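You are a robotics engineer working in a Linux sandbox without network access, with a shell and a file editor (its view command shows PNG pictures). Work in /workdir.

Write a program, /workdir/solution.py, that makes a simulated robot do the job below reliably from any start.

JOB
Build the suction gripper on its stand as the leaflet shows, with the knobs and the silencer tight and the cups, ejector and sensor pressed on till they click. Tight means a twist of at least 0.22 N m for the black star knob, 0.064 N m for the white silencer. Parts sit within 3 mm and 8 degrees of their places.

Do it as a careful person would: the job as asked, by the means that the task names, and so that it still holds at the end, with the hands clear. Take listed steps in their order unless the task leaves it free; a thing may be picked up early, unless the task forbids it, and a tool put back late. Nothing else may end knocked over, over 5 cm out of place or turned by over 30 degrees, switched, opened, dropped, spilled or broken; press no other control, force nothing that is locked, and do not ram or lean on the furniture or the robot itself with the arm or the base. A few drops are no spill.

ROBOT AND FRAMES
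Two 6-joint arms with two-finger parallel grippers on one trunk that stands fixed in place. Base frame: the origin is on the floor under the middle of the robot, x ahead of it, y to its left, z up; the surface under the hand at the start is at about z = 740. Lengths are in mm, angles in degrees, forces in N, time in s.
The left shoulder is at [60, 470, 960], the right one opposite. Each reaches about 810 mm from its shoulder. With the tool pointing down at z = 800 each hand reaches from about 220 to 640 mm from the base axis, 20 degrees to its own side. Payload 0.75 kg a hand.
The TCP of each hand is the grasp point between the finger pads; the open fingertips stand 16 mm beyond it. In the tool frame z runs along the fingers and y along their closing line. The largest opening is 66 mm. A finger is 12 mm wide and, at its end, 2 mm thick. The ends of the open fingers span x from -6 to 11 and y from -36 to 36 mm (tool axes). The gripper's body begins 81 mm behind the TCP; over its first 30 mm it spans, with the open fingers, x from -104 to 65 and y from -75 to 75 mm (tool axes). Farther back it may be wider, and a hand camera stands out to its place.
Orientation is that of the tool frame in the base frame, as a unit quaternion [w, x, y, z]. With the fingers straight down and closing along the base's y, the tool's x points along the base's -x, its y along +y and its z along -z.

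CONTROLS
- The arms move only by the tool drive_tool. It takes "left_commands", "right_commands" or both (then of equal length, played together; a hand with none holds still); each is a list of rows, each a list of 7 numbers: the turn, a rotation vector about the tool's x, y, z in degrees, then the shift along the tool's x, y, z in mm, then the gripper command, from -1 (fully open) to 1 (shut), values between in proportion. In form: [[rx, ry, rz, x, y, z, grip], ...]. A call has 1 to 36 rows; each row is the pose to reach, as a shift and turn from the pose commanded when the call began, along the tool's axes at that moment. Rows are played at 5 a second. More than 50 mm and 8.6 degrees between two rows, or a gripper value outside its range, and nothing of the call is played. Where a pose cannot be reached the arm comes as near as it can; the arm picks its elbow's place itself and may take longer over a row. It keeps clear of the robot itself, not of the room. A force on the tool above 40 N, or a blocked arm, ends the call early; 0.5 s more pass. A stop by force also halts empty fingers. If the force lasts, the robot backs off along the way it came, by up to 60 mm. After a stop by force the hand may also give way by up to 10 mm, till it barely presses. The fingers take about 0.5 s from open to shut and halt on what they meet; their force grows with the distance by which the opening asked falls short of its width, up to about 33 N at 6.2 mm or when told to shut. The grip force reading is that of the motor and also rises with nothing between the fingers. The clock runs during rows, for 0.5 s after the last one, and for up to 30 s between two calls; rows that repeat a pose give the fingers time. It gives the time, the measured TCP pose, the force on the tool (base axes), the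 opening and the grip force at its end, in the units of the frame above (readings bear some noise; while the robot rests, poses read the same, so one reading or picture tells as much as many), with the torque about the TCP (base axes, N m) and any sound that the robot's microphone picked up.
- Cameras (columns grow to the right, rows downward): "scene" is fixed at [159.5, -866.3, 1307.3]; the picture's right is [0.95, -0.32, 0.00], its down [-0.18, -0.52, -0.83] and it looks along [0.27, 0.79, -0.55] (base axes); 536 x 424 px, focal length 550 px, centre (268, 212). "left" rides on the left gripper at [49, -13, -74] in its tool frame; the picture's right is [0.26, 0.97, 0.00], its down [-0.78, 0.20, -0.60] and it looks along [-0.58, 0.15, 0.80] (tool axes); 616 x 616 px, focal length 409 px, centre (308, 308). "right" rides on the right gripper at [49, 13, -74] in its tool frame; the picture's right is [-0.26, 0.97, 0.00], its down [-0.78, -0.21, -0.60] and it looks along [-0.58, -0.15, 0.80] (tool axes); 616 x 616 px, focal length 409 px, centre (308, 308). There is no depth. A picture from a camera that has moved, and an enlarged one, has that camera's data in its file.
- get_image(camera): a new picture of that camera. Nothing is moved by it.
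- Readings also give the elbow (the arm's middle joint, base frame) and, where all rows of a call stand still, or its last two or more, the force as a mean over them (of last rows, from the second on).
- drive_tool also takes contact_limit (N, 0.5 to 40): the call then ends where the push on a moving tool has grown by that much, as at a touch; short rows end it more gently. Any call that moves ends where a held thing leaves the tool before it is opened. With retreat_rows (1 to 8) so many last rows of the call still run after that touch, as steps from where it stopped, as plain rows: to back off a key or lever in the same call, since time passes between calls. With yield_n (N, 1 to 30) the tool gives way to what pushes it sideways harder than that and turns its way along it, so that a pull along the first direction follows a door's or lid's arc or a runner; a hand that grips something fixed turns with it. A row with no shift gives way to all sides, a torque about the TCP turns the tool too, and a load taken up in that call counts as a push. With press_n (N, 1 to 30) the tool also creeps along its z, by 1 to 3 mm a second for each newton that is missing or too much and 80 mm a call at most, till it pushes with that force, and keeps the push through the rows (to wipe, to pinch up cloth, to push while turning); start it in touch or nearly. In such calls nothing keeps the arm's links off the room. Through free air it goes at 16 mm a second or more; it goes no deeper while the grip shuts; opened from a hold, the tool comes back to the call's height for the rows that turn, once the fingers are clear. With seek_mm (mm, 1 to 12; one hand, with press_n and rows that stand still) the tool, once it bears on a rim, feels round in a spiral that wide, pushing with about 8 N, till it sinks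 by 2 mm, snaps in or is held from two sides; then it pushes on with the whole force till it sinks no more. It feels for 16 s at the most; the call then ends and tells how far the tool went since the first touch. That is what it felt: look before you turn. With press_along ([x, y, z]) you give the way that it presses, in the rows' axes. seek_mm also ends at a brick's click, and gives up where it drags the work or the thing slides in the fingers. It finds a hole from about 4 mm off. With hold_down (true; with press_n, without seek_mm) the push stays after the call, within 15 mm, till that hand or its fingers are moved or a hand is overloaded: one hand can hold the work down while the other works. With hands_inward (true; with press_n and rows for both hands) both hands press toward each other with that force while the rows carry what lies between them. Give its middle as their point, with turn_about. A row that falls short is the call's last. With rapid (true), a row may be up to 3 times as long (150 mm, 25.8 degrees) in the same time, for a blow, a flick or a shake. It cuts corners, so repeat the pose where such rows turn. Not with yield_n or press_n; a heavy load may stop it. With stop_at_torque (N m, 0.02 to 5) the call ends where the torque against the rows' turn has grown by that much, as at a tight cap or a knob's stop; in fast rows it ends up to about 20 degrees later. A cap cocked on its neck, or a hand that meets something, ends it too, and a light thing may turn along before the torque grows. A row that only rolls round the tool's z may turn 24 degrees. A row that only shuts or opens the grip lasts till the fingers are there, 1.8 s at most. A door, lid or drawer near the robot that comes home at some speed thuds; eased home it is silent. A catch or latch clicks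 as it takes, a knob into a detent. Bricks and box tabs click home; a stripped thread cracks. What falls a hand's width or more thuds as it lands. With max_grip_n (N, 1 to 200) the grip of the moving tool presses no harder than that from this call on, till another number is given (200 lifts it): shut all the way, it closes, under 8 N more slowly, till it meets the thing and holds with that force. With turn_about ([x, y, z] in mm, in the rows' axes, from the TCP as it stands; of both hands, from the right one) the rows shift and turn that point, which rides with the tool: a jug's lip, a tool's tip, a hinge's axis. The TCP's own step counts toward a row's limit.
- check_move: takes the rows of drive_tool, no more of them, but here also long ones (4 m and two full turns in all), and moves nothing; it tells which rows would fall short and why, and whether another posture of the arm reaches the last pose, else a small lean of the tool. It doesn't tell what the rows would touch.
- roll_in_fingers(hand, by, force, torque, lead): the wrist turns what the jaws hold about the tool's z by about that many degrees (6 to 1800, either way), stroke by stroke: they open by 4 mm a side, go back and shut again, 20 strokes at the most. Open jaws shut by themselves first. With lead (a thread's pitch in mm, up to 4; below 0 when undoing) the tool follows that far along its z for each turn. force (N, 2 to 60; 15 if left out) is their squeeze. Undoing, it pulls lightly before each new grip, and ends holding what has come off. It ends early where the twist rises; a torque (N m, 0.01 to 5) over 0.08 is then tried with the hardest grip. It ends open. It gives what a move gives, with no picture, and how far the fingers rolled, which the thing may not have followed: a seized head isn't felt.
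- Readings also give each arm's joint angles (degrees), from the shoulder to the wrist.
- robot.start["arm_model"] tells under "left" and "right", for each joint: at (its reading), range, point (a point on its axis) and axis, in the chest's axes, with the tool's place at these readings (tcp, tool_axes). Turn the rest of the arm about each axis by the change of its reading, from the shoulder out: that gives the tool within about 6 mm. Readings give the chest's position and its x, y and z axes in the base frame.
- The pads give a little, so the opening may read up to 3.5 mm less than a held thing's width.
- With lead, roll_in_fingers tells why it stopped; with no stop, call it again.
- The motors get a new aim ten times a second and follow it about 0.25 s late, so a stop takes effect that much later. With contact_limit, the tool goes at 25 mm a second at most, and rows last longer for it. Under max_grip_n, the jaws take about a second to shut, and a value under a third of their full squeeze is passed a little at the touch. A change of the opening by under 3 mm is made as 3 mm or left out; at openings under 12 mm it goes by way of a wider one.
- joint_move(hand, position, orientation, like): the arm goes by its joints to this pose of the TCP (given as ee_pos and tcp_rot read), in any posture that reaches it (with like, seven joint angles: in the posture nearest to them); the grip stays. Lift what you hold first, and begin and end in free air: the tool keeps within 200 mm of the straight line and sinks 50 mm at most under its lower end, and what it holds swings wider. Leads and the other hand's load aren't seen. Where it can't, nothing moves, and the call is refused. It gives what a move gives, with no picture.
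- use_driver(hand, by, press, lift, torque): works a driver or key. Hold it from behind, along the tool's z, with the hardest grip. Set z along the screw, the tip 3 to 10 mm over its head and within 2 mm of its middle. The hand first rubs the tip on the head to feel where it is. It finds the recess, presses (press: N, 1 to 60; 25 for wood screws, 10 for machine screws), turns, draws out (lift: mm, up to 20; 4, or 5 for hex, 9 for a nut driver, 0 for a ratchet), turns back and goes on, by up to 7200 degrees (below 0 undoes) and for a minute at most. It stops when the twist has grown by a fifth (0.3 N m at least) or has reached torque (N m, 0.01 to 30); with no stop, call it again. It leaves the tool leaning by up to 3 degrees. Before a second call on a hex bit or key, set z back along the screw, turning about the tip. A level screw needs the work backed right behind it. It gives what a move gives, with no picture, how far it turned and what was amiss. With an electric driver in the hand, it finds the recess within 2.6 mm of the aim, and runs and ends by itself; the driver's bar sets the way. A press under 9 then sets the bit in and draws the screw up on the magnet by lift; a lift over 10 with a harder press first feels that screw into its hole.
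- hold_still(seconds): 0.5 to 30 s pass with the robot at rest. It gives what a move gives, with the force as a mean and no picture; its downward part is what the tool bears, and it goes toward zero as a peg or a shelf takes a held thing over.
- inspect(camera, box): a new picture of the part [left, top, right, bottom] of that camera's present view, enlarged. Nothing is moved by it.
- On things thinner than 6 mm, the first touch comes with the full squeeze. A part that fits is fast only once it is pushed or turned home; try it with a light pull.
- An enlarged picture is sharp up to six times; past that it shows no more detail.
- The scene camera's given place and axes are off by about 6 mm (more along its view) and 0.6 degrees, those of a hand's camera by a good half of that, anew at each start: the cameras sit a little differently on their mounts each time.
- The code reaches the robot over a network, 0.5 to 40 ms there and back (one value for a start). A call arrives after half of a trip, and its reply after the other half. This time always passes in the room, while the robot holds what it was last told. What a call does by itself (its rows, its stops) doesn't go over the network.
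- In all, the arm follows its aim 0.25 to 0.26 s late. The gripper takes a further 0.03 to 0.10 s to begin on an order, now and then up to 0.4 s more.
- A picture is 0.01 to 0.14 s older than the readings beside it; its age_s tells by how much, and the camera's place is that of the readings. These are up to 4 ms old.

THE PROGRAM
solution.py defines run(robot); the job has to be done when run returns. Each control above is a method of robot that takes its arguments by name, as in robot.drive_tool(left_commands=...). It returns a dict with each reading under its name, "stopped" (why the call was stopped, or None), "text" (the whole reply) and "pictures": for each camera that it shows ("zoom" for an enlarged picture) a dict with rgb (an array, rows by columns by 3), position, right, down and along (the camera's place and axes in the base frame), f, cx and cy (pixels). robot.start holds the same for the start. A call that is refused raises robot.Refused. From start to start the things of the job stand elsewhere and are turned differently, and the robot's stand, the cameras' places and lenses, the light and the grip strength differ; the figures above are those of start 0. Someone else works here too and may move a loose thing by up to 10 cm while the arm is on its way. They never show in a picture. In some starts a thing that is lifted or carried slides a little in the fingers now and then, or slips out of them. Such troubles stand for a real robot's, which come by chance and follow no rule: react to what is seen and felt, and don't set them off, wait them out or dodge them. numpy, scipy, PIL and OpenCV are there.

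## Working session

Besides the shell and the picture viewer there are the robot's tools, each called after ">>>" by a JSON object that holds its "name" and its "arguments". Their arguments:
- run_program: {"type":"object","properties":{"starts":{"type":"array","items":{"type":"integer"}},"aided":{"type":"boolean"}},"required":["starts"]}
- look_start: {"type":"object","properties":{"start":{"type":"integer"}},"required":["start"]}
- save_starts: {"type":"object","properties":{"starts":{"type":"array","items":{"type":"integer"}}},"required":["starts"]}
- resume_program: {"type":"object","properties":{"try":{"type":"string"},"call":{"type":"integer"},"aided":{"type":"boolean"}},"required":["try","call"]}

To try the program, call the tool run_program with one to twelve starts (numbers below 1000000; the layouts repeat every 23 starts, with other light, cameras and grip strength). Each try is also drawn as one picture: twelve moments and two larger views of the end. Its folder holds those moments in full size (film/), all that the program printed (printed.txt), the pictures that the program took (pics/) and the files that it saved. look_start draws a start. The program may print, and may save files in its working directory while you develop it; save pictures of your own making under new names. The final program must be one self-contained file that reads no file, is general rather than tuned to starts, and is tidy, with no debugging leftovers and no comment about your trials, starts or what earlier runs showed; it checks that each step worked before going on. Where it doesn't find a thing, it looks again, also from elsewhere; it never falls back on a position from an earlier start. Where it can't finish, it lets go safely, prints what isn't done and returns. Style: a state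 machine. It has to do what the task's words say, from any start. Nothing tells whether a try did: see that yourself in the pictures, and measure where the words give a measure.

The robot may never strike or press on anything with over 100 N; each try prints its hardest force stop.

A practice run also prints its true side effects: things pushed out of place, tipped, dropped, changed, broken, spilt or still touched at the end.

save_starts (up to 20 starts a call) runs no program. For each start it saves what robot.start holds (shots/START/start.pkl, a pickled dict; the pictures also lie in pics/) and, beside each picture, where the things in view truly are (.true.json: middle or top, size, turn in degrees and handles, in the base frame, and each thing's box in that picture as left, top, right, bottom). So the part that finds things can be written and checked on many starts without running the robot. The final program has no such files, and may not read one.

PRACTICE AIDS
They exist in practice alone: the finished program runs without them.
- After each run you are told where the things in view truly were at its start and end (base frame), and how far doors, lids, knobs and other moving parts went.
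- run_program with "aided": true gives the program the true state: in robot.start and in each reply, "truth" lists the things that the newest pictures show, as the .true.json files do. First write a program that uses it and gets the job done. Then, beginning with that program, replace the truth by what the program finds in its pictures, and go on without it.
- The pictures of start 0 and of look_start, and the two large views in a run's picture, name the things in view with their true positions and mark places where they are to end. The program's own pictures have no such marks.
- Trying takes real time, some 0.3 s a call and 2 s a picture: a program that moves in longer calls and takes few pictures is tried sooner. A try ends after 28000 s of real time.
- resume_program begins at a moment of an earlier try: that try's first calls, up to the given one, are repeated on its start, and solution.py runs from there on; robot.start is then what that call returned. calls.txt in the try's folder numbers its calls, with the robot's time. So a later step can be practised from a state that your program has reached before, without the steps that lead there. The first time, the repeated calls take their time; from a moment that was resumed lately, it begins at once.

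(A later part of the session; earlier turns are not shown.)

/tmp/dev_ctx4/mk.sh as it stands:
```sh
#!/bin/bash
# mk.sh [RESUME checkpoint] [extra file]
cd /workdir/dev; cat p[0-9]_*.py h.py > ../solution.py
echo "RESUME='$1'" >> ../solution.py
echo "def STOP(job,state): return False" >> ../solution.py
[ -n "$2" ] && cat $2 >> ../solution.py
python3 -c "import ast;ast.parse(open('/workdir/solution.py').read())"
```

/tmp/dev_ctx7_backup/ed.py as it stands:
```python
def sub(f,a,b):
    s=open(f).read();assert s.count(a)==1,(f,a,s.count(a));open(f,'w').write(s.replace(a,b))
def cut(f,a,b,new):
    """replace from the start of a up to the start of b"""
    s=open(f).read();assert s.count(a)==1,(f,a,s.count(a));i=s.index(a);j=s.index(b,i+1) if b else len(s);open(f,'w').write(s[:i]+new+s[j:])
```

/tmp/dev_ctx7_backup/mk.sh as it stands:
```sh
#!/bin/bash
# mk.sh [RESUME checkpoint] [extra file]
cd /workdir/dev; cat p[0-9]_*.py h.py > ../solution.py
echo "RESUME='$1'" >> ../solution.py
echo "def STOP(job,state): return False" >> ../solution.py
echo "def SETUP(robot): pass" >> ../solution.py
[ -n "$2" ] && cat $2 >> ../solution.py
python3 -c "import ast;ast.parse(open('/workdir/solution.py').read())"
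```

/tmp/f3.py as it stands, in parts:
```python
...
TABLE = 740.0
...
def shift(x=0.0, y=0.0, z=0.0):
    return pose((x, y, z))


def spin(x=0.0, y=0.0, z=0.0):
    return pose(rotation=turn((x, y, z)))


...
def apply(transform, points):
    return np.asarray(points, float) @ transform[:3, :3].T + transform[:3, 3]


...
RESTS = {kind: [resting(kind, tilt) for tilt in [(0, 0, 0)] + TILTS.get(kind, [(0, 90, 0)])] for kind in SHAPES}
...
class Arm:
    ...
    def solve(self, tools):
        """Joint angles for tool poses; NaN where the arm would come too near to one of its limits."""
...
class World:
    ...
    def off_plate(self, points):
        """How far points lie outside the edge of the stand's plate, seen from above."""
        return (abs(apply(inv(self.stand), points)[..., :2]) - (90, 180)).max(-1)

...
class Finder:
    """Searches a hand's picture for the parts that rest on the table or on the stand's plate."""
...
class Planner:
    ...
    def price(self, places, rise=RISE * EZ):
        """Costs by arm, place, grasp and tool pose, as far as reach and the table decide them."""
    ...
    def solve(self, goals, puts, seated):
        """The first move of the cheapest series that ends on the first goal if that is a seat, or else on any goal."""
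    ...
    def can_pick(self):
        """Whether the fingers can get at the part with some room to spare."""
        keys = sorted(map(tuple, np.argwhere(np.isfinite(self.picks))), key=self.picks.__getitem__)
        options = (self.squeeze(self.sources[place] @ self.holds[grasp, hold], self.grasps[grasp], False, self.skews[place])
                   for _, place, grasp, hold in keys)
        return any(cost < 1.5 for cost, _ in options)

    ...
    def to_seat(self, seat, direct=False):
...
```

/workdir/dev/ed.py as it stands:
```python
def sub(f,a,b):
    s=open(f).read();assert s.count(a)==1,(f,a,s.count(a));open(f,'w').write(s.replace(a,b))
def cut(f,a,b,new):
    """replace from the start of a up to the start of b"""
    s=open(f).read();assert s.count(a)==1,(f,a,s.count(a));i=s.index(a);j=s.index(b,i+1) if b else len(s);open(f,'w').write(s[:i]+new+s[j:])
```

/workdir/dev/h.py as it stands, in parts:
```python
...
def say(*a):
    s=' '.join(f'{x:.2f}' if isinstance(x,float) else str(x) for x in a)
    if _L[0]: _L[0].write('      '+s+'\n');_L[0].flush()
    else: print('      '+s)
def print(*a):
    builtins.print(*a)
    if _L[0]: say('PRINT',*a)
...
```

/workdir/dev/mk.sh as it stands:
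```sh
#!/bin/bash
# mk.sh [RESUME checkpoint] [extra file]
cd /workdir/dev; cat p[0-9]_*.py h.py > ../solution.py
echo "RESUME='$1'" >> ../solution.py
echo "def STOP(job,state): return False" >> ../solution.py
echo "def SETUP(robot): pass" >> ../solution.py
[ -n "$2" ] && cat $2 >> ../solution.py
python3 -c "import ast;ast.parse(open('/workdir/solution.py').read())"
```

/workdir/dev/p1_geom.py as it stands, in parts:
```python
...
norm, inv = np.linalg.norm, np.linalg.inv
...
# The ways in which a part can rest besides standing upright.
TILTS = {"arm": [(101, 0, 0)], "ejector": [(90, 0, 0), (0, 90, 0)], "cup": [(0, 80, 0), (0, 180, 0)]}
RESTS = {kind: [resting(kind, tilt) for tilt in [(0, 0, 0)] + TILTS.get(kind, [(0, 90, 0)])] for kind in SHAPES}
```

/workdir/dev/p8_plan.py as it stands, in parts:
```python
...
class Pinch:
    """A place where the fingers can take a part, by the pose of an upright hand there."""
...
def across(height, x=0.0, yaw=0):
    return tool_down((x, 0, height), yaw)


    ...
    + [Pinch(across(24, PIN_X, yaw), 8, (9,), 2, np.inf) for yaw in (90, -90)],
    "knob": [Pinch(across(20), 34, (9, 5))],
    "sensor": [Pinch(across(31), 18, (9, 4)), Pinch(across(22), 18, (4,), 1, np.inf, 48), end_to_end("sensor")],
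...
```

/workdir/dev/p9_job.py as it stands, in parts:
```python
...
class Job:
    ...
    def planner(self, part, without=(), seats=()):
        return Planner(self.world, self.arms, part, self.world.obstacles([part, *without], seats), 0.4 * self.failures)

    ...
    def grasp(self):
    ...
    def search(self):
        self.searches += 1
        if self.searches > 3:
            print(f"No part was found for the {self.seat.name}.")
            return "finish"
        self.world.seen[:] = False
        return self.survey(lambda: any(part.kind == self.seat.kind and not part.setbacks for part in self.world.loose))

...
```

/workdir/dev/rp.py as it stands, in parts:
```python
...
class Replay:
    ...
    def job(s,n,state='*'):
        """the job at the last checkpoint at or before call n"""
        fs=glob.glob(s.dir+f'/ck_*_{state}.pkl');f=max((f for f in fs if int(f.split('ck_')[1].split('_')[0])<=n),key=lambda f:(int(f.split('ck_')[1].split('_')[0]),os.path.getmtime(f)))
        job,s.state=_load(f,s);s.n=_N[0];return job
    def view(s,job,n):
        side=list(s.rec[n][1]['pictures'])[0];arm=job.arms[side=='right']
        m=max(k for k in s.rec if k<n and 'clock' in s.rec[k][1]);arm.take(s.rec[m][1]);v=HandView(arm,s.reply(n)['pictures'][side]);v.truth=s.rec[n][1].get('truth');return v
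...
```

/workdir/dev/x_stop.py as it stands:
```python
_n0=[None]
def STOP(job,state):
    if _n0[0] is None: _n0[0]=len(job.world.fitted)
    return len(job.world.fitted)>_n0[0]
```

```bash
cd /workdir/dev && python3 - <<'E'
from ed import *
sub('p1_geom.py','''TILTS = {"arm": [(101, 0, 0)], "ejector": [(90, 0, 0), (0, 90, 0)], "cup": [(0, 80, 0), (0, 180, 0)]}''','''TILTS = {"arm": [(101, 0, 0)], "knob": [(90, 0, 0), (59, 0, 0), (180, 0, 0)], "ejector": [(90, 0, 0), (0, 90, 0)],
         "cup": [(0, 80, 0), (0, 180, 0)]}''')
E
sed -n '/^def lobe/,/^$/p' p1_geom.py; cat > t84.py <<'E'
from rp import *
import sys
from multiprocessing import Pool
def one(a):
    run,lo,hi=a;R=Replay(run);out=[]
    L=open(R.dir+'/log.txt').read().split('\n');state=None
    for l in L:
        if l and not l.startswith(' '): state=l.split()[0];n0=int(l.split('@')[1]);first=True
        if ' pic ' in l and state in('survey','calibrate','approach','look_round','search'):
            n=int(l.split()[0])
            if not lo<=n<=hi: continue
            try: job=R.job(n0 if state not in('survey','calibrate') else min(int(f.split('ck_')[1].split('_')[0]) for f in glob.glob(R.dir+'/ck_*')))
            except Exception as e: continue
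            try: view=R.view(job,n)
            except ValueError: continue
            tr=view.truth;tr=tr.get('things') if isinstance(tr,dict) else tr
            for p in Finder(view,job.world).search():
                if p.kind=='knob':
                    t=min([t for t in tr if 'knob' in t['name']],key=lambda t:norm(np.array(t['centre'])-p.middle),default=None)
                    out.append((run[-3:],n,state,p.rest,round(p.support,2),int(p.doubt),t and t['tilt'],t and round(norm(np.array(t['centre'])-p.middle))))
    return out
if __name__=='__main__':
    with Pool(4) as P:
        for o in P.map(one,[('057_start97',275,345),('057_start99',277,330)]):
            for r in o[:14]: builtins.print(*r)
        allr=sum(P.map(one,[(f'054_start{s}',0,110) for s in range(90,96)]+[(f'057_start{s}',0,100) for s in range(96,102)]),[])
        builtins.print(len(allr),[r for r in allr if r[3]])
E
nproc; time python3 t84.py
```

```text
def lobe(middle):
    """A sixth of a star knob's head."""
    rim = [(turn((0, 0, middle + angle))[:2, 0], 16.45 + 1.4 * np.cos(np.radians(6 * angle)))
           for angle in (-30, -13, -6, 0, 6, 13, 30)]
    corners = [(*way * (radius - less), z) for way, radius in rim for less, z in ((0.8, 14), (0, 14.7), (0, 23.7), (2.6, 26))]
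    return Solid("black", corners + [(0, 0, 14), (0, 0, 26)])

2
t97 277 look_round 3 1.0 398 180 3
t97 282 approach 3 0.99 210 180 3
t97 286 look_round 3 1.0 304 180 3
t97 288 look_round 3 0.98 311 180 3
t97 291 approach 3 1.0 203 180 3
t97 295 look_round 3 1.0 302 180 3
t97 297 look_round 3 0.96 346 180 3
t97 300 approach 3 1.0 202 180 3
t97 304 look_round 3 1.0 302 180 3
t97 306 look_round 3 0.96 356 180 4
t97 309 approach 3 1.0 201 180 3
t97 313 look_round 3 1.0 301 180 3
t97 315 look_round 0 0.69 515 180 2
t97 318 approach 3 1.0 201 180 3
t99 283 search 0 0.69 591 0 535
t99 285 approach 2 1.0 197 59 5
t99 291 look_round 2 0.91 332 59 4
t99 293 look_round 0 0.5 598 59 4
t99 295 approach 2 0.97 205 59 5
t99 301 look_round 2 0.95 320 59 4
t99 303 look_round 0 0.52 579 59 4
t99 305 approach 2 0.97 204 59 5
t99 311 look_round 2 0.95 322 59 4
t99 313 look_round 0 0.5 594 59 4
t99 315 approach 2 0.99 202 59 5
270 []
real	3m51.948s
user	7m13.780s
sys	0m3.598s
```

```bash
cd /workdir/dev && ./mk.sh /workdir/runs/057_start97/ck_275_look_round.pkl x_stop.py && ls ../runs/057_start99/ck_277*
```

```text
../runs/057_start99/ck_277_look_round.pkl
```

>>> {"name": "resume_program", "arguments": {"try": "057_start97", "call": 275}}

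```text
start 97: the program ran to its end; ended at 952 s after 129 calls; force stops 0; side effects: none; picture: runs/058_start97/film.png
truly, at the start (base frame, mm): green spring middle [555.0, 289.0, 751.0], turned -157.0 degrees; red cross arm middle [445.0, 372.0, 769.0], turned -92.0 degrees; red cross arm middle [286.0, -95.0, 769.0], turned -71.0 degrees; green spring middle [403.0, 485.0, 751.0], turned 127.0 degrees; green spring middle [481.0, 304.0, 751.0], turned 20.0 degrees; brass collar middle [542.0, 235.0, 746.0], turned -8.0 degrees; brass collar middle [457.0, 463.0, 746.0], turned 126.0 degrees; brass collar middle [481.0, -137.0, 746.0], turned -145.0 degrees; brass collar middle [520.0, 81.0, 746.0], turned 45.0 degrees; blue suction cup middle [380.0, 534.0, 754.0], turned 81.0 degrees; blue suction cup middle [497.0, 523.0, 754.0], turned 116.0 degrees; black star knob middle [529.0, -14.0, 753.0], turned 141.0 degrees; blue suction cup middle [349.0, -355.0, 754.0], turned 39.0 degrees; blue suction cup middle [276.0, -254.0, 754.0], turned 169.0 degrees; grey vacuum ejector middle [286.0, 544.0, 751.0], turned -3.0 degrees; black star knob middle [501.0, 161.0, 753.0], turned 38.0 degrees
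truly, at the end (base frame, mm): green spring middle [555.0, 289.0, 751.0], turned -157.0 degrees; red cross arm middle [350.0, 241.0, 819.0], turned -90.0 degrees; red cross arm middle [349.0, 21.0, 819.0], turned -90.0 degrees; green spring middle [403.0, 485.0, 751.0], turned 127.0 degrees; green spring middle [481.0, 304.0, 751.0], turned 20.0 degrees; brass collar middle [542.0, 235.0, 746.0], turned -8.0 degrees; brass collar middle [457.0, 463.0, 746.0], turned 126.0 degrees; brass collar middle [481.0, -137.0, 746.0], turned -145.0 degrees; green spring middle [485.0, -332.0, 751.0], turned 38.0 degrees; brass collar middle [520.0, 81.0, 746.0], turned 45.0 degrees; blue suction cup middle [380.0, 534.0, 754.0], turned 81.0 degrees; blue suction cup middle [497.0, 523.0, 754.0], turned 116.0 degrees; black star knob middle [213.0, 85.0, 753.0], turned -107.0 degrees; blue suction cup middle [349.0, -355.0, 754.0], turned 39.0 degrees; blue suction cup middle [276.0, -254.0, 754.0], turned 169.0 degrees; grey vacuum ejector middle [286.0, 544.0, 751.0], turned -3.0 degrees
right star knob, approach: no grasp is within reach
right star knob, approach: no grasp is within reach
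right star knob, approach: no grasp is within reach
right star knob, approach: no grasp is within reach
right star knob, approach: no grasp is within reach
right star knob, approach: no grasp is within reach
right star knob, approach: no grasp is within reach
right star knob, approach: no grasp is within reach
Not done: right star knob, sensor, ejector, silencer, first left spring, second left spring, first right spring, second right spring, first left collar, second left collar, first right collar, second right collar, first left cup, second left cup, first right cup, second right cup.
done 404 3 cpu 83 MB 213
```

```bash
cd /workdir/dev && ./mk.sh /workdir/runs/057_start99/ck_277_look_round.pkl x_stop.py
```

```text
(no output)
```

>>> {"name": "resume_program", "arguments": {"try": "057_start99", "call": 277}}

```text
start 99: the program ran to its end; ended at 808 s after 141 calls; force stops 0; side effects: none; picture: runs/059_start99/film.png
truly, at the start (base frame, mm): green spring middle [499.0, 30.0, 751.0], turned 140.0 degrees; red cross arm middle [410.0, 279.0, 769.0], turned 81.0 degrees; red cross arm middle [272.0, -463.0, 769.0], turned -83.0 degrees; green spring middle [429.0, -210.0, 751.0], turned -35.0 degrees; green spring middle [502.0, 78.0, 751.0], turned 63.0 degrees; brass collar middle [241.0, 345.0, 746.0], turned 37.0 degrees; brass collar middle [291.0, 365.0, 746.0], turned -3.0 degrees; brass collar middle [289.0, -256.0, 746.0], turned -132.0 degrees; green spring middle [489.0, -245.0, 751.0], turned 105.0 degrees; brass collar middle [289.0, -202.0, 746.0], turned 117.0 degrees; blue suction cup middle [250.0, 176.0, 754.0], turned -7.0 degrees; blue suction cup middle [549.0, 294.0, 754.0], turned 75.0 degrees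; black star knob middle [540.0, 160.0, 753.0], turned 139.0 degrees; blue suction cup middle [562.0, -229.0, 754.0], turned 117.0 degrees; blue suction cup middle [410.0, -385.0, 754.0], turned 139.0 degrees; grey vacuum ejector middle [494.0, 353.0, 751.0], turned -7.0 degrees
truly, at the end (base frame, mm): green spring middle [499.0, 30.0, 751.0], turned 140.0 degrees; red cross arm middle [351.0, 140.0, 819.0], turned 89.0 degrees; red cross arm middle [349.0, -81.0, 819.0], turned -91.0 degrees; green spring middle [429.0, -210.0, 751.0], turned -35.0 degrees; green spring middle [502.0, 78.0, 751.0], turned 63.0 degrees; brass collar middle [241.0, 345.0, 746.0], turned 37.0 degrees; brass collar middle [291.0, 365.0, 746.0], turned -3.0 degrees; green spring middle [489.0, -245.0, 751.0], turned 105.0 degrees; brass collar middle [289.0, -202.0, 746.0], turned 117.0 degrees; blue suction cup middle [250.0, 176.0, 754.0], turned -7.0 degrees; blue suction cup middle [549.0, 294.0, 754.0], turned 75.0 degrees; black star knob middle [351.0, 139.0, 815.0], turned 110.0 degrees; blue suction cup middle [562.0, -229.0, 754.0], turned 117.0 degrees; blue suction cup middle [352.0, -516.0, 753.0], turned 15.0 degrees; grey vacuum ejector middle [494.0, 353.0, 751.0], turned -7.0 degrees; black star knob middle [349.0, -81.0, 815.0], turned 4.0 degrees
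choose 418 4 cpu 12 MB 211
```

```bash
cd /workdir/dev && cat > t85.py <<'E'
from rp import *
R=Replay('057_start97');job=R.job(279,'approach');p=job.part
for xy in ((213,85),(230,85),(400,-230),(520,380),(560,-20)):
  for ri in (3,2):
    p.place=shift(*xy,TABLE)@spin(z=13)@RESTS['knob'][ri]
    t=time.time();pl=job.planner(p);m=pl.to_seat(job.seat)
    builtins.print(xy,ri,'picks',np.isfinite(pl.picks).sum(),pl.can_pick(),m and (m.arm.side,int(m.grasp.lean),round(float(m.cost),1),m.seated,m.goal[:3,3].round(),m.goal[:3,2].round(1)),round(time.time()-t,1))
E
python3 t85.py
```

```text
(213, 85) 3 picks 0 False None 0.8
(213, 85) 2 picks 0 False None 0.7
(230, 85) 3 picks 0 False None 0.7
(230, 85) 2 picks 0 False None 0.7
(400, -230) 3 picks 0 False None 0.7
(400, -230) 2 picks 53 True ('right', 4, 4.4, True, array([353.,  19., 802.]), array([ 0., -0.,  1.])) 0.7
(520, 380) 3 picks 0 False None 0.7
(520, 380) 2 picks 49 True ('left', 30, 4.7, False, array([450., 610., 740.]), array([-0.,  0.,  1.])) 0.6
(560, -20) 3 picks 0 False None 0.6
(560, -20) 2 picks 3 True ('left', 110, 10.6, False, array([530., 397., 756.]), array([0., 1., 0.])) 0.7
```

```bash
cd /workdir/dev && python3 - <<'E'
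from ed import *
sub('p8_plan.py','''"knob": [Pinch(across(20), 34, (9, 5))],''','''"knob": [Pinch(across(20), 34, (9, 5)), Pinch(across(16), 34, (2.5,), 2, np.inf)],''')
E
python3 t85.py
```

```text
(213, 85) 3 picks 81 True None 1.3
(213, 85) 2 picks 0 False None 1.0
(230, 85) 3 picks 130 True ('left', 138, 14.0, False, array([496., 599., 756.]), array([-0.5,  0.9,  0. ])) 1.3
(230, 85) 2 picks 0 False None 0.9
(400, -230) 3 picks 221 True ('right', -138, 11.7, False, array([ 570., -453.,  756.]), array([0., 1., 0.])) 1.0
(400, -230) 2 picks 80 True ('right', 4, 4.2, True, array([353.,  19., 802.]), array([0., 0., 1.])) 0.9
(520, 380) 3 picks 191 True ('left', -142, 11.7, False, array([570., 523., 756.]), array([ 0., -1., -0.])) 1.0
(520, 380) 2 picks 74 True ('left', 30, 4.3, False, array([330., 460., 740.]), array([0., 0., 1.])) 1.0
(560, -20) 3 picks 93 True ('left', 138, 11.8, False, array([496., 599., 756.]), array([-0.5,  0.9, -0. ])) 1.0
(560, -20) 2 picks 5 True ('left', 110, 10.2, False, array([484., 399., 756.]), array([0.5, 0.9, 0. ])) 1.0
```

```bash
cd /workdir/dev && cat x_stop.py > x_flip.py && cat >> x_flip.py <<'E'
_plan=Job.plan;_done=[False]
def _flip_plan(self):
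    if self.part.kind=='knob' and not _done[0]:
        z=self.part.place[2,2];say('FLIP',z)
        if z<-0.9: _done[0]=True
        else:
            pl=self.planner(self.part); rest=RESTS['knob'][1 if z>0.9 else 3]
            cs={tuple(np.round(apply(s,(0,0,13))[:2])) for s in pl.spots()}
            spots=[shift(*c,TABLE)@spin(z=yaw)@rest for c in cs if self.world.off_plate(np.r_[c,TABLE])>90 for yaw in range(0,360,30)]
            return pl.solve(spots,pl.price(spots),False)
    return _plan(self)
Job.plan=_flip_plan
E
grep -m2 -E "^(choose right cross|choose left cross|approach .* star knob)" ../runs/054_start95/log.txt; grep -m1 "^approach .* star knob" ../runs/054_start95/log.txt; n=$(grep -m1 "^approach .* star knob" ../runs/054_start95/log.txt | sed 's/.*@//'); ./mk.sh /workdir/runs/054_start95/ck_${n}_approach.pkl x_flip.py; echo $n
```

```text
choose right cross arm @69
choose left cross arm @92
approach right star knob @92
92
```

>>> {"name": "resume_program", "arguments": {"try": "054_start95", "call": 92}}

```text
start 95: the program ran to its end; ended at 581 s after 120 calls; force stops 0; side effects: none; picture: runs/060_start95/film.png
truly, at the start (base frame, mm): green spring middle [593.0, 228.0, 751.0], turned 89.0 degrees; red cross arm middle [592.0, 346.0, 769.0], turned 147.0 degrees; red cross arm middle [411.0, -525.0, 769.0], turned -152.0 degrees; green spring middle [258.0, 39.0, 751.0], turned 134.0 degrees; green spring middle [525.0, 46.0, 751.0], turned -28.0 degrees; brass collar middle [423.0, 355.0, 746.0], turned -88.0 degrees; brass collar middle [368.0, 349.0, 746.0], turned -175.0 degrees; brass collar middle [477.0, -311.0, 746.0], turned 81.0 degrees; green spring middle [263.0, -196.0, 751.0], turned 165.0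 degrees; brass collar middle [250.0, -117.0, 746.0], turned 63.0 degrees; blue suction cup middle [581.0, -35.0, 754.0], turned -156.0 degrees; blue suction cup middle [484.0, 388.0, 754.0], turned -160.0 degrees; black star knob middle [577.0, 99.0, 753.0], turned -119.0 degrees; blue suction cup middle [515.0, -156.0, 754.0], turned 140.0 degrees; blue suction cup middle [318.0, -309.0, 754.0], turned -168.0 degrees; grey vacuum ejector middle [386.0, 230.0, 751.0], turned -83.0 degrees
truly, at the end (base frame, mm): green spring middle [593.0, 228.0, 751.0], turned 89.0 degrees; red cross arm middle [401.0, 90.0, 819.0], turned 90.0 degrees; red cross arm middle [399.0, -130.0, 819.0], turned -90.0 degrees; green spring middle [258.0, 39.0, 751.0], turned 134.0 degrees; green spring middle [525.0, 46.0, 751.0], turned -28.0 degrees; brass collar middle [477.0, -311.0, 746.0], turned 81.0 degrees; green spring middle [263.0, -196.0, 751.0], turned 165.0 degrees; brass collar middle [250.0, -117.0, 746.0], turned 63.0 degrees; blue suction cup middle [581.0, -35.0, 754.0], turned -156.0 degrees; black star knob middle [402.0, 564.0, 757.0], turned -89.0 degrees; blue suction cup middle [515.0, -156.0, 754.0], turned 140.0 degrees; blue suction cup middle [318.0, -309.0, 754.0], turned -168.0 degrees; grey vacuum ejector middle [386.0, 230.0, 751.0], turned -83.0 degrees; black star knob middle [256.0, -588.0, 757.0], turned -120.0 degrees; white silencer middle [286.0, -259.0, 749.0], turned 13.0 degrees; part sensor middle [536.0, -434.0, 749.0], turned 161.0 degrees
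right star knob, approach: no grasp is within reach
left star knob, approach: no grasp is within reach
left star knob, approach: no grasp is within reach
right star knob, approach: no grasp is within reach
left star knob, approach: no grasp is within reach
left star knob, approach: no grasp is within reach
left star knob, approach: no grasp is within reach
right star knob, approach: no grasp is within reach
left star knob, approach: no grasp is within reach
Not done: left star knob, right star knob, sensor, ejector, silencer, first left spring, second left spring, first right spring, second right spring, first left collar, second left collar, first right collar, second right collar, first left cup, second left cup, first right cup, second right cup.
done 212 2 cpu 49 MB 217
```

```bash
cd /workdir && grep -E "^[a-z]|FLIP|move |closed|part sup|PRINT|VERIFY" runs/060_start95/log.txt | cut -c1-130 | head -90
```

```text
approach right star knob @92
      FLIP 1.00
      part sup 0.77 n 41 err 0.26 sd [0.4, 0.4, 1.49, 0.42, 0.26, 1.2]
      FLIP 1.00
grasp right star knob @95
      move right lean -42 w 34 [48.0, 48.0] pad [2.5 0.  6.5] cost 1.23 seated False at [ 411.6 -288.3  753. ]
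      part sup 0.96 n 123 err 0.39 sd [0.29, 0.31, 0.57, 0.17, 0.13, 0.15]
      closed 32.90 [-0.2  0.  -0.2 -0.   0.5 -0.3]
align right star knob @103
set_down right star knob @106
release right star knob @109
check_spot right star knob @112
      part sup 0.69 n 68 err 0.58 sd [0.39, 0.39, 0.68, 0.24, 0.11, 0.5]
approach right star knob @113
      FLIP -0.00
      PRINT right star knob, approach: no grasp is within reach
recover right star knob @113
look_round right star knob @115
choose right star knob @119
approach left star knob @119
      FLIP 1.00
      part sup 0.97 n 68 err 0.38 sd [0.38, 0.37, 1.99, 0.34, 0.82, 0.5]
      FLIP 1.00
grasp left star knob @123
      move left lean -48 w 34 [48.0, 48.0] pad [2.5 0.  6.5] cost 1.81 seated False at [578.3  93.8 752.9]
      part sup 0.96 n 123 err 0.39 sd [0.29, 0.29, 0.72, 0.12, 0.18, 0.14]
      closed 32.10 [ 0.1 -0.2  0.3 -0.4 -0.1  1.7]
align left star knob @130
set_down left star knob @133
release left star knob @137
check_spot left star knob @140
      part sup 0.73 n 71 err 0.49 sd [0.4, 0.37, 0.74, 0.2, 0.15, 0.57]
approach left star knob @141
      FLIP 0.00
      PRINT left star knob, approach: no grasp is within reach
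recover left star knob @141
look_round left star knob @143
choose left star knob @147
approach left star knob @147
      FLIP 0.01
      PRINT left star knob, approach: no grasp is within reach
recover left star knob @147
look_round left star knob @149
choose left star knob @154
approach right star knob @154
      FLIP 0.00
      PRINT right star knob, approach: no grasp is within reach
recover right star knob @154
look_round right star knob @156
choose right star knob @161
approach left star knob @161
      FLIP 0.01
      PRINT left star knob, approach: no grasp is within reach
recover left star knob @161
look_round left star knob @163
choose left star knob @168
approach left star knob @168
      FLIP 0.00
      PRINT left star knob, approach: no grasp is within reach
recover left star knob @168
look_round left star knob @170
choose left star knob @175
search left star knob @175
choose left star knob @194
approach left star knob @194
      FLIP 0.01
      PRINT left star knob, approach: no grasp is within reach
recover left star knob @194
look_round left star knob @196
choose left star knob @201
approach right star knob @201
      FLIP -0.01
      PRINT right star knob, approach: no grasp is within reach
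recover right star knob @201
look_round right star knob @203
choose right star knob @208
approach left star knob @208
      FLIP 0.02
      PRINT left star knob, approach: no grasp is within reach
recover left star knob @208
finish left star knob @210
report left star knob @212
      PRINT Not done: left star knob, right star knob, sensor, ejector, silencer, first left spring, second left spring, first rig
      PRINT done 212 2 cpu 49 MB 217
```

```bash
cd /workdir/dev && cat > t86.py <<'E'
from rp import *
R=Replay('060_start95');job=R.job(113,'approach');p=job.part
builtins.print(p.middle,p.place[:3,:3].round(2))
pl=job.planner(p);fin=np.isfinite(pl.picks).any((0,1,3))
builtins.print([(int(g.lean),round(g.cost,1)) for g,f in zip(pl.grasps,fin) if f])
m=pl.to_seat(job.seat);builtins.print(m and (m.arm.side,int(m.grasp.lean),round(float(m.cost),1),m.seated))
spots=[shift(450,-300,TABLE)@spin(z=yaw)@RESTS['knob'][3] for yaw in range(0,360,30)]
fin=np.isfinite(pl.price(spots)).any((0,1,3));builtins.print([(int(g.lean),round(g.cost,1)) for g,f in zip(pl.grasps,fin) if f])
E
python3 t86.py
```

```text
[ 249.62 -590.26  754.67] [[ 0.23 -0.42  0.88]
 [ 0.41 -0.77 -0.48]
 [ 0.88  0.47 -0.  ]]
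[(-90, 0.0), (-75, 0.0), (-60, 0.0), (-52, 0.0), (-48, 0.0), (-45, 0.0), (-42, 0.0), (75, 0.0), (90, 0.0), (-90, 0.6), (-75, 0.6), (-60, 0.6), (-52, 0.6), (-48, 0.6), (-45, 0.6), (-42, 0.6), (75, 0.6), (90, 0.6), (-90, 2.0), (-75, 2.0), (-60, 2.0), (-52, 2.0), (-48, 2.0), (-45, 2.0), (-42, 2.0), (75, 2.0)]
('right', -42, 4.2, False)
[(-160, 2.0), (-142, 2.0), (-138, 2.0), (-135, 2.0), (-132, 2.0), (128, 2.0), (132, 2.0), (135, 2.0), (138, 2.0), (142, 2.0), (160, 2.0), (180, 2.0)]
```

```bash
cd /workdir/dev && cat x_stop.py > x_flip.py && cat >> x_flip.py <<'E'
_plan=Job.plan;_done=[False]
def _flip_plan(self):
    if self.part.kind=='knob' and not _done[0]:
        z=self.part.place[2,2];say('FLIP',z)
        if z<-0.9: _done[0]=True
        else:
            pl=self.planner(self.part);spots=pl.spots()
            c=min((apply(s,(0,0,13))[:2] for s in spots),key=lambda c:norm(c-(420,-380)))
            goals=[shift(*c,TABLE)@RESTS['knob'][3]]+spots
            m=pl.solve(goals,pl.price(goals),True)
            if m: m.seated=False
            return m
    return _plan(self)
Job.plan=_flip_plan
E
./mk.sh /workdir/runs/060_start95/ck_113_approach.pkl x_flip.py
```

```text
(no output)
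```

>>> {"name": "resume_program", "arguments": {"try": "060_start95", "call": 113}}

```text
start 95: the program ran to its end; ended at 817 s after 240 calls; force stops 0; side effects: none; picture: runs/061_start95/film.png
truly, at the start (base frame, mm): green spring middle [593.0, 228.0, 751.0], turned 89.0 degrees; red cross arm middle [592.0, 346.0, 769.0], turned 147.0 degrees; red cross arm middle [411.0, -525.0, 769.0], turned -152.0 degrees; green spring middle [258.0, 39.0, 751.0], turned 134.0 degrees; green spring middle [525.0, 46.0, 751.0], turned -28.0 degrees; brass collar middle [423.0, 355.0, 746.0], turned -88.0 degrees; brass collar middle [368.0, 349.0, 746.0], turned -175.0 degrees; brass collar middle [477.0, -311.0, 746.0], turned 81.0 degrees; green spring middle [263.0, -196.0, 751.0], turned 165.0 degrees; brass collar middle [250.0, -117.0, 746.0], turned 63.0 degrees; blue suction cup middle [581.0, -35.0, 754.0], turned -156.0 degrees; blue suction cup middle [484.0, 388.0, 754.0], turned -160.0 degrees; black star knob middle [577.0, 99.0, 753.0], turned -119.0 degrees; blue suction cup middle [515.0, -156.0, 754.0], turned 140.0 degrees; blue suction cup middle [318.0, -309.0, 754.0], turned -168.0 degrees; grey vacuum ejector middle [386.0, 230.0, 751.0], turned -83.0 degrees
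truly, at the end (base frame, mm): green spring middle [593.0, 228.0, 751.0], turned 89.0 degrees; red cross arm middle [402.0, 89.0, 819.0], turned 89.0 degrees; red cross arm middle [398.0, -131.0, 819.0], turned -91.0 degrees; green spring middle [258.0, 39.0, 751.0], turned 134.0 degrees; green spring middle [525.0, 46.0, 751.0], turned -28.0 degrees; green spring middle [263.0, -196.0, 751.0], turned 165.0 degrees; brass collar middle [250.0, -117.0, 746.0], turned 63.0 degrees; blue suction cup middle [581.0, -35.0, 754.0], turned -156.0 degrees; black star knob middle [577.0, 99.0, 753.0], turned -119.0 degrees; blue suction cup middle [515.0, -156.0, 754.0], turned 140.0 degrees; blue suction cup middle [318.0, -309.0, 754.0], turned -168.0 degrees; grey vacuum ejector middle [386.0, 230.0, 751.0], turned -83.0 degrees; black star knob middle [399.0, -131.0, 815.0], turned -60.0 degrees; white silencer middle [286.0, -259.0, 749.0], turned 13.0 degrees; gripper beam middle [400.0, -21.0, 784.0], turned -91.0 degrees; leaflet middle [774.0, -74.0, 873.0], turned -88.0 degrees
right star knob, approach: no grasp is within reach
left star knob, approach: no grasp is within reach
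left star knob, approach: no grasp is within reach
right star knob, approach: the part is not where it was
right star knob, grasp: the part is not where it was
choose 353 3 cpu 39 MB 255
```

```bash
cd /workdir && grep -E "^(grasp|screw|verify|recover|choose)|FLIP|move |closed|PRINT|VERIFY|load sup" runs/061_start95/log.txt | cut -c1-130 | head -60
```

```text
      FLIP -0.00
      FLIP -0.02
grasp right star knob @115
      move right lean -90 w 34 [48.0, 48.0] pad [2.5 0.  6.5] cost 6.56 seated False at [ 249.9 -590.2  756.2]
      closed 32.10 [ 0.2 -0.1 -0.4 -1.8 -0.3  0.7]
      load sup 0.62 n 74 err 0.52 sd [0.91, 1.32, 0.57, 0.21, 0.19, 0.71]
      FLIP 0.00
      FLIP 1.00
      PRINT right star knob, approach: no grasp is within reach
recover right star knob @135
choose right star knob @141
      FLIP 1.00
      PRINT left star knob, approach: no grasp is within reach
recover left star knob @141
choose left star knob @148
      FLIP 1.00
      PRINT left star knob, approach: no grasp is within reach
recover left star knob @148
choose left star knob @154
      FLIP 0.01
      FLIP -0.02
grasp right star knob @157
      move right lean -138 w 34 [48.0, 42.0] pad [ 2.5  0.  13. ] cost 4.38 seated False at [ 570.  -539.7  756.9]
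      closed 32.10 [-0.2 -0.1  0.3  1.   0.5 -0.5]
      load sup 0.78 n 83 err 0.55 sd [0.65, 1.17, 0.72, 0.17, 0.1, 0.32]
      FLIP -1.00
grasp right star knob @178
      move right lean 138 w 34 [48.0, 48.0] pad [ 2.5  0.  13. ] cost 12.55 seated False at [ 410.8 -389.8  753.4]
      closed 32.90 [-0.1 -0.  -0.1 -0.   0.5  0.6]
      load sup 0.75 n 94 err 0.60 sd [0.5, 0.88, 0.49, 0.18, 0.08, 0.37]
      PRINT right star knob, approach: the part is not where it was
recover right star knob @199
choose right star knob @205
grasp right star knob @208
      move right lean 4 w 34 [48.0, 42.0] pad [0.  0.  6.5] cost 5.65 seated True at [ 496.2 -483.7  754.3]
      PRINT right star knob, grasp: the part is not where it was
recover right star knob @210
choose right star knob @216
grasp right star knob @219
      move right lean 48 w 34 [48.0, 48.0] pad [2.5 0.  6.5] cost 7.65 seated False at [ 496.3 -488.7  756.2]
      closed 33.60 [-0.1 -0.   0.1  0.5  0.6 -0.2]
      load sup 0.51 n 56 err 0.60 sd [0.67, 1.4, 0.93, 0.21, 0.12, 0.41]
grasp right star knob @237
      move right lean 0 w 34 [48.0, 42.0] pad [0.  0.  6.5] cost 4.40 seated True at [ 413.2 -534.3  753.7]
      closed 32.10 [-0.2  0.1 -0.2  1.6  1.4  0.6]
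      load sup 0.89 n 80 err 0.35 sd [0.64, 0.92, 0.51, 0.12, 0.07, 0.3]
      load sup 0.88 n 79 err 0.31 sd [0.64, 0.93, 0.51, 0.13, 0.08, 0.31]
      load sup 0.95 n 87 err 0.39 sd [0.63, 0.94, 0.49, 0.13, 0.07, 0.31]
screw right star knob @255
verify right star knob @352
      VERIFY [ 0.   0.  30.  -0.1 -0.2  0. ]
      PRINT choose 353 3 cpu 39 MB 255
```

```bash
cd /workdir/dev && python3 fin.py && cp ../solution.py final_v3.py && diff <(cat final_v2.py) final_v3.py | grep -c '^[<>]'; grep -nE "truth|say\(|note\(|open\(|pickle|RESUME" ../solution.py | head
```

```text
2139 lines
once: []
attrs never read: set()
unused in find_leaflet {'row'}
65
```

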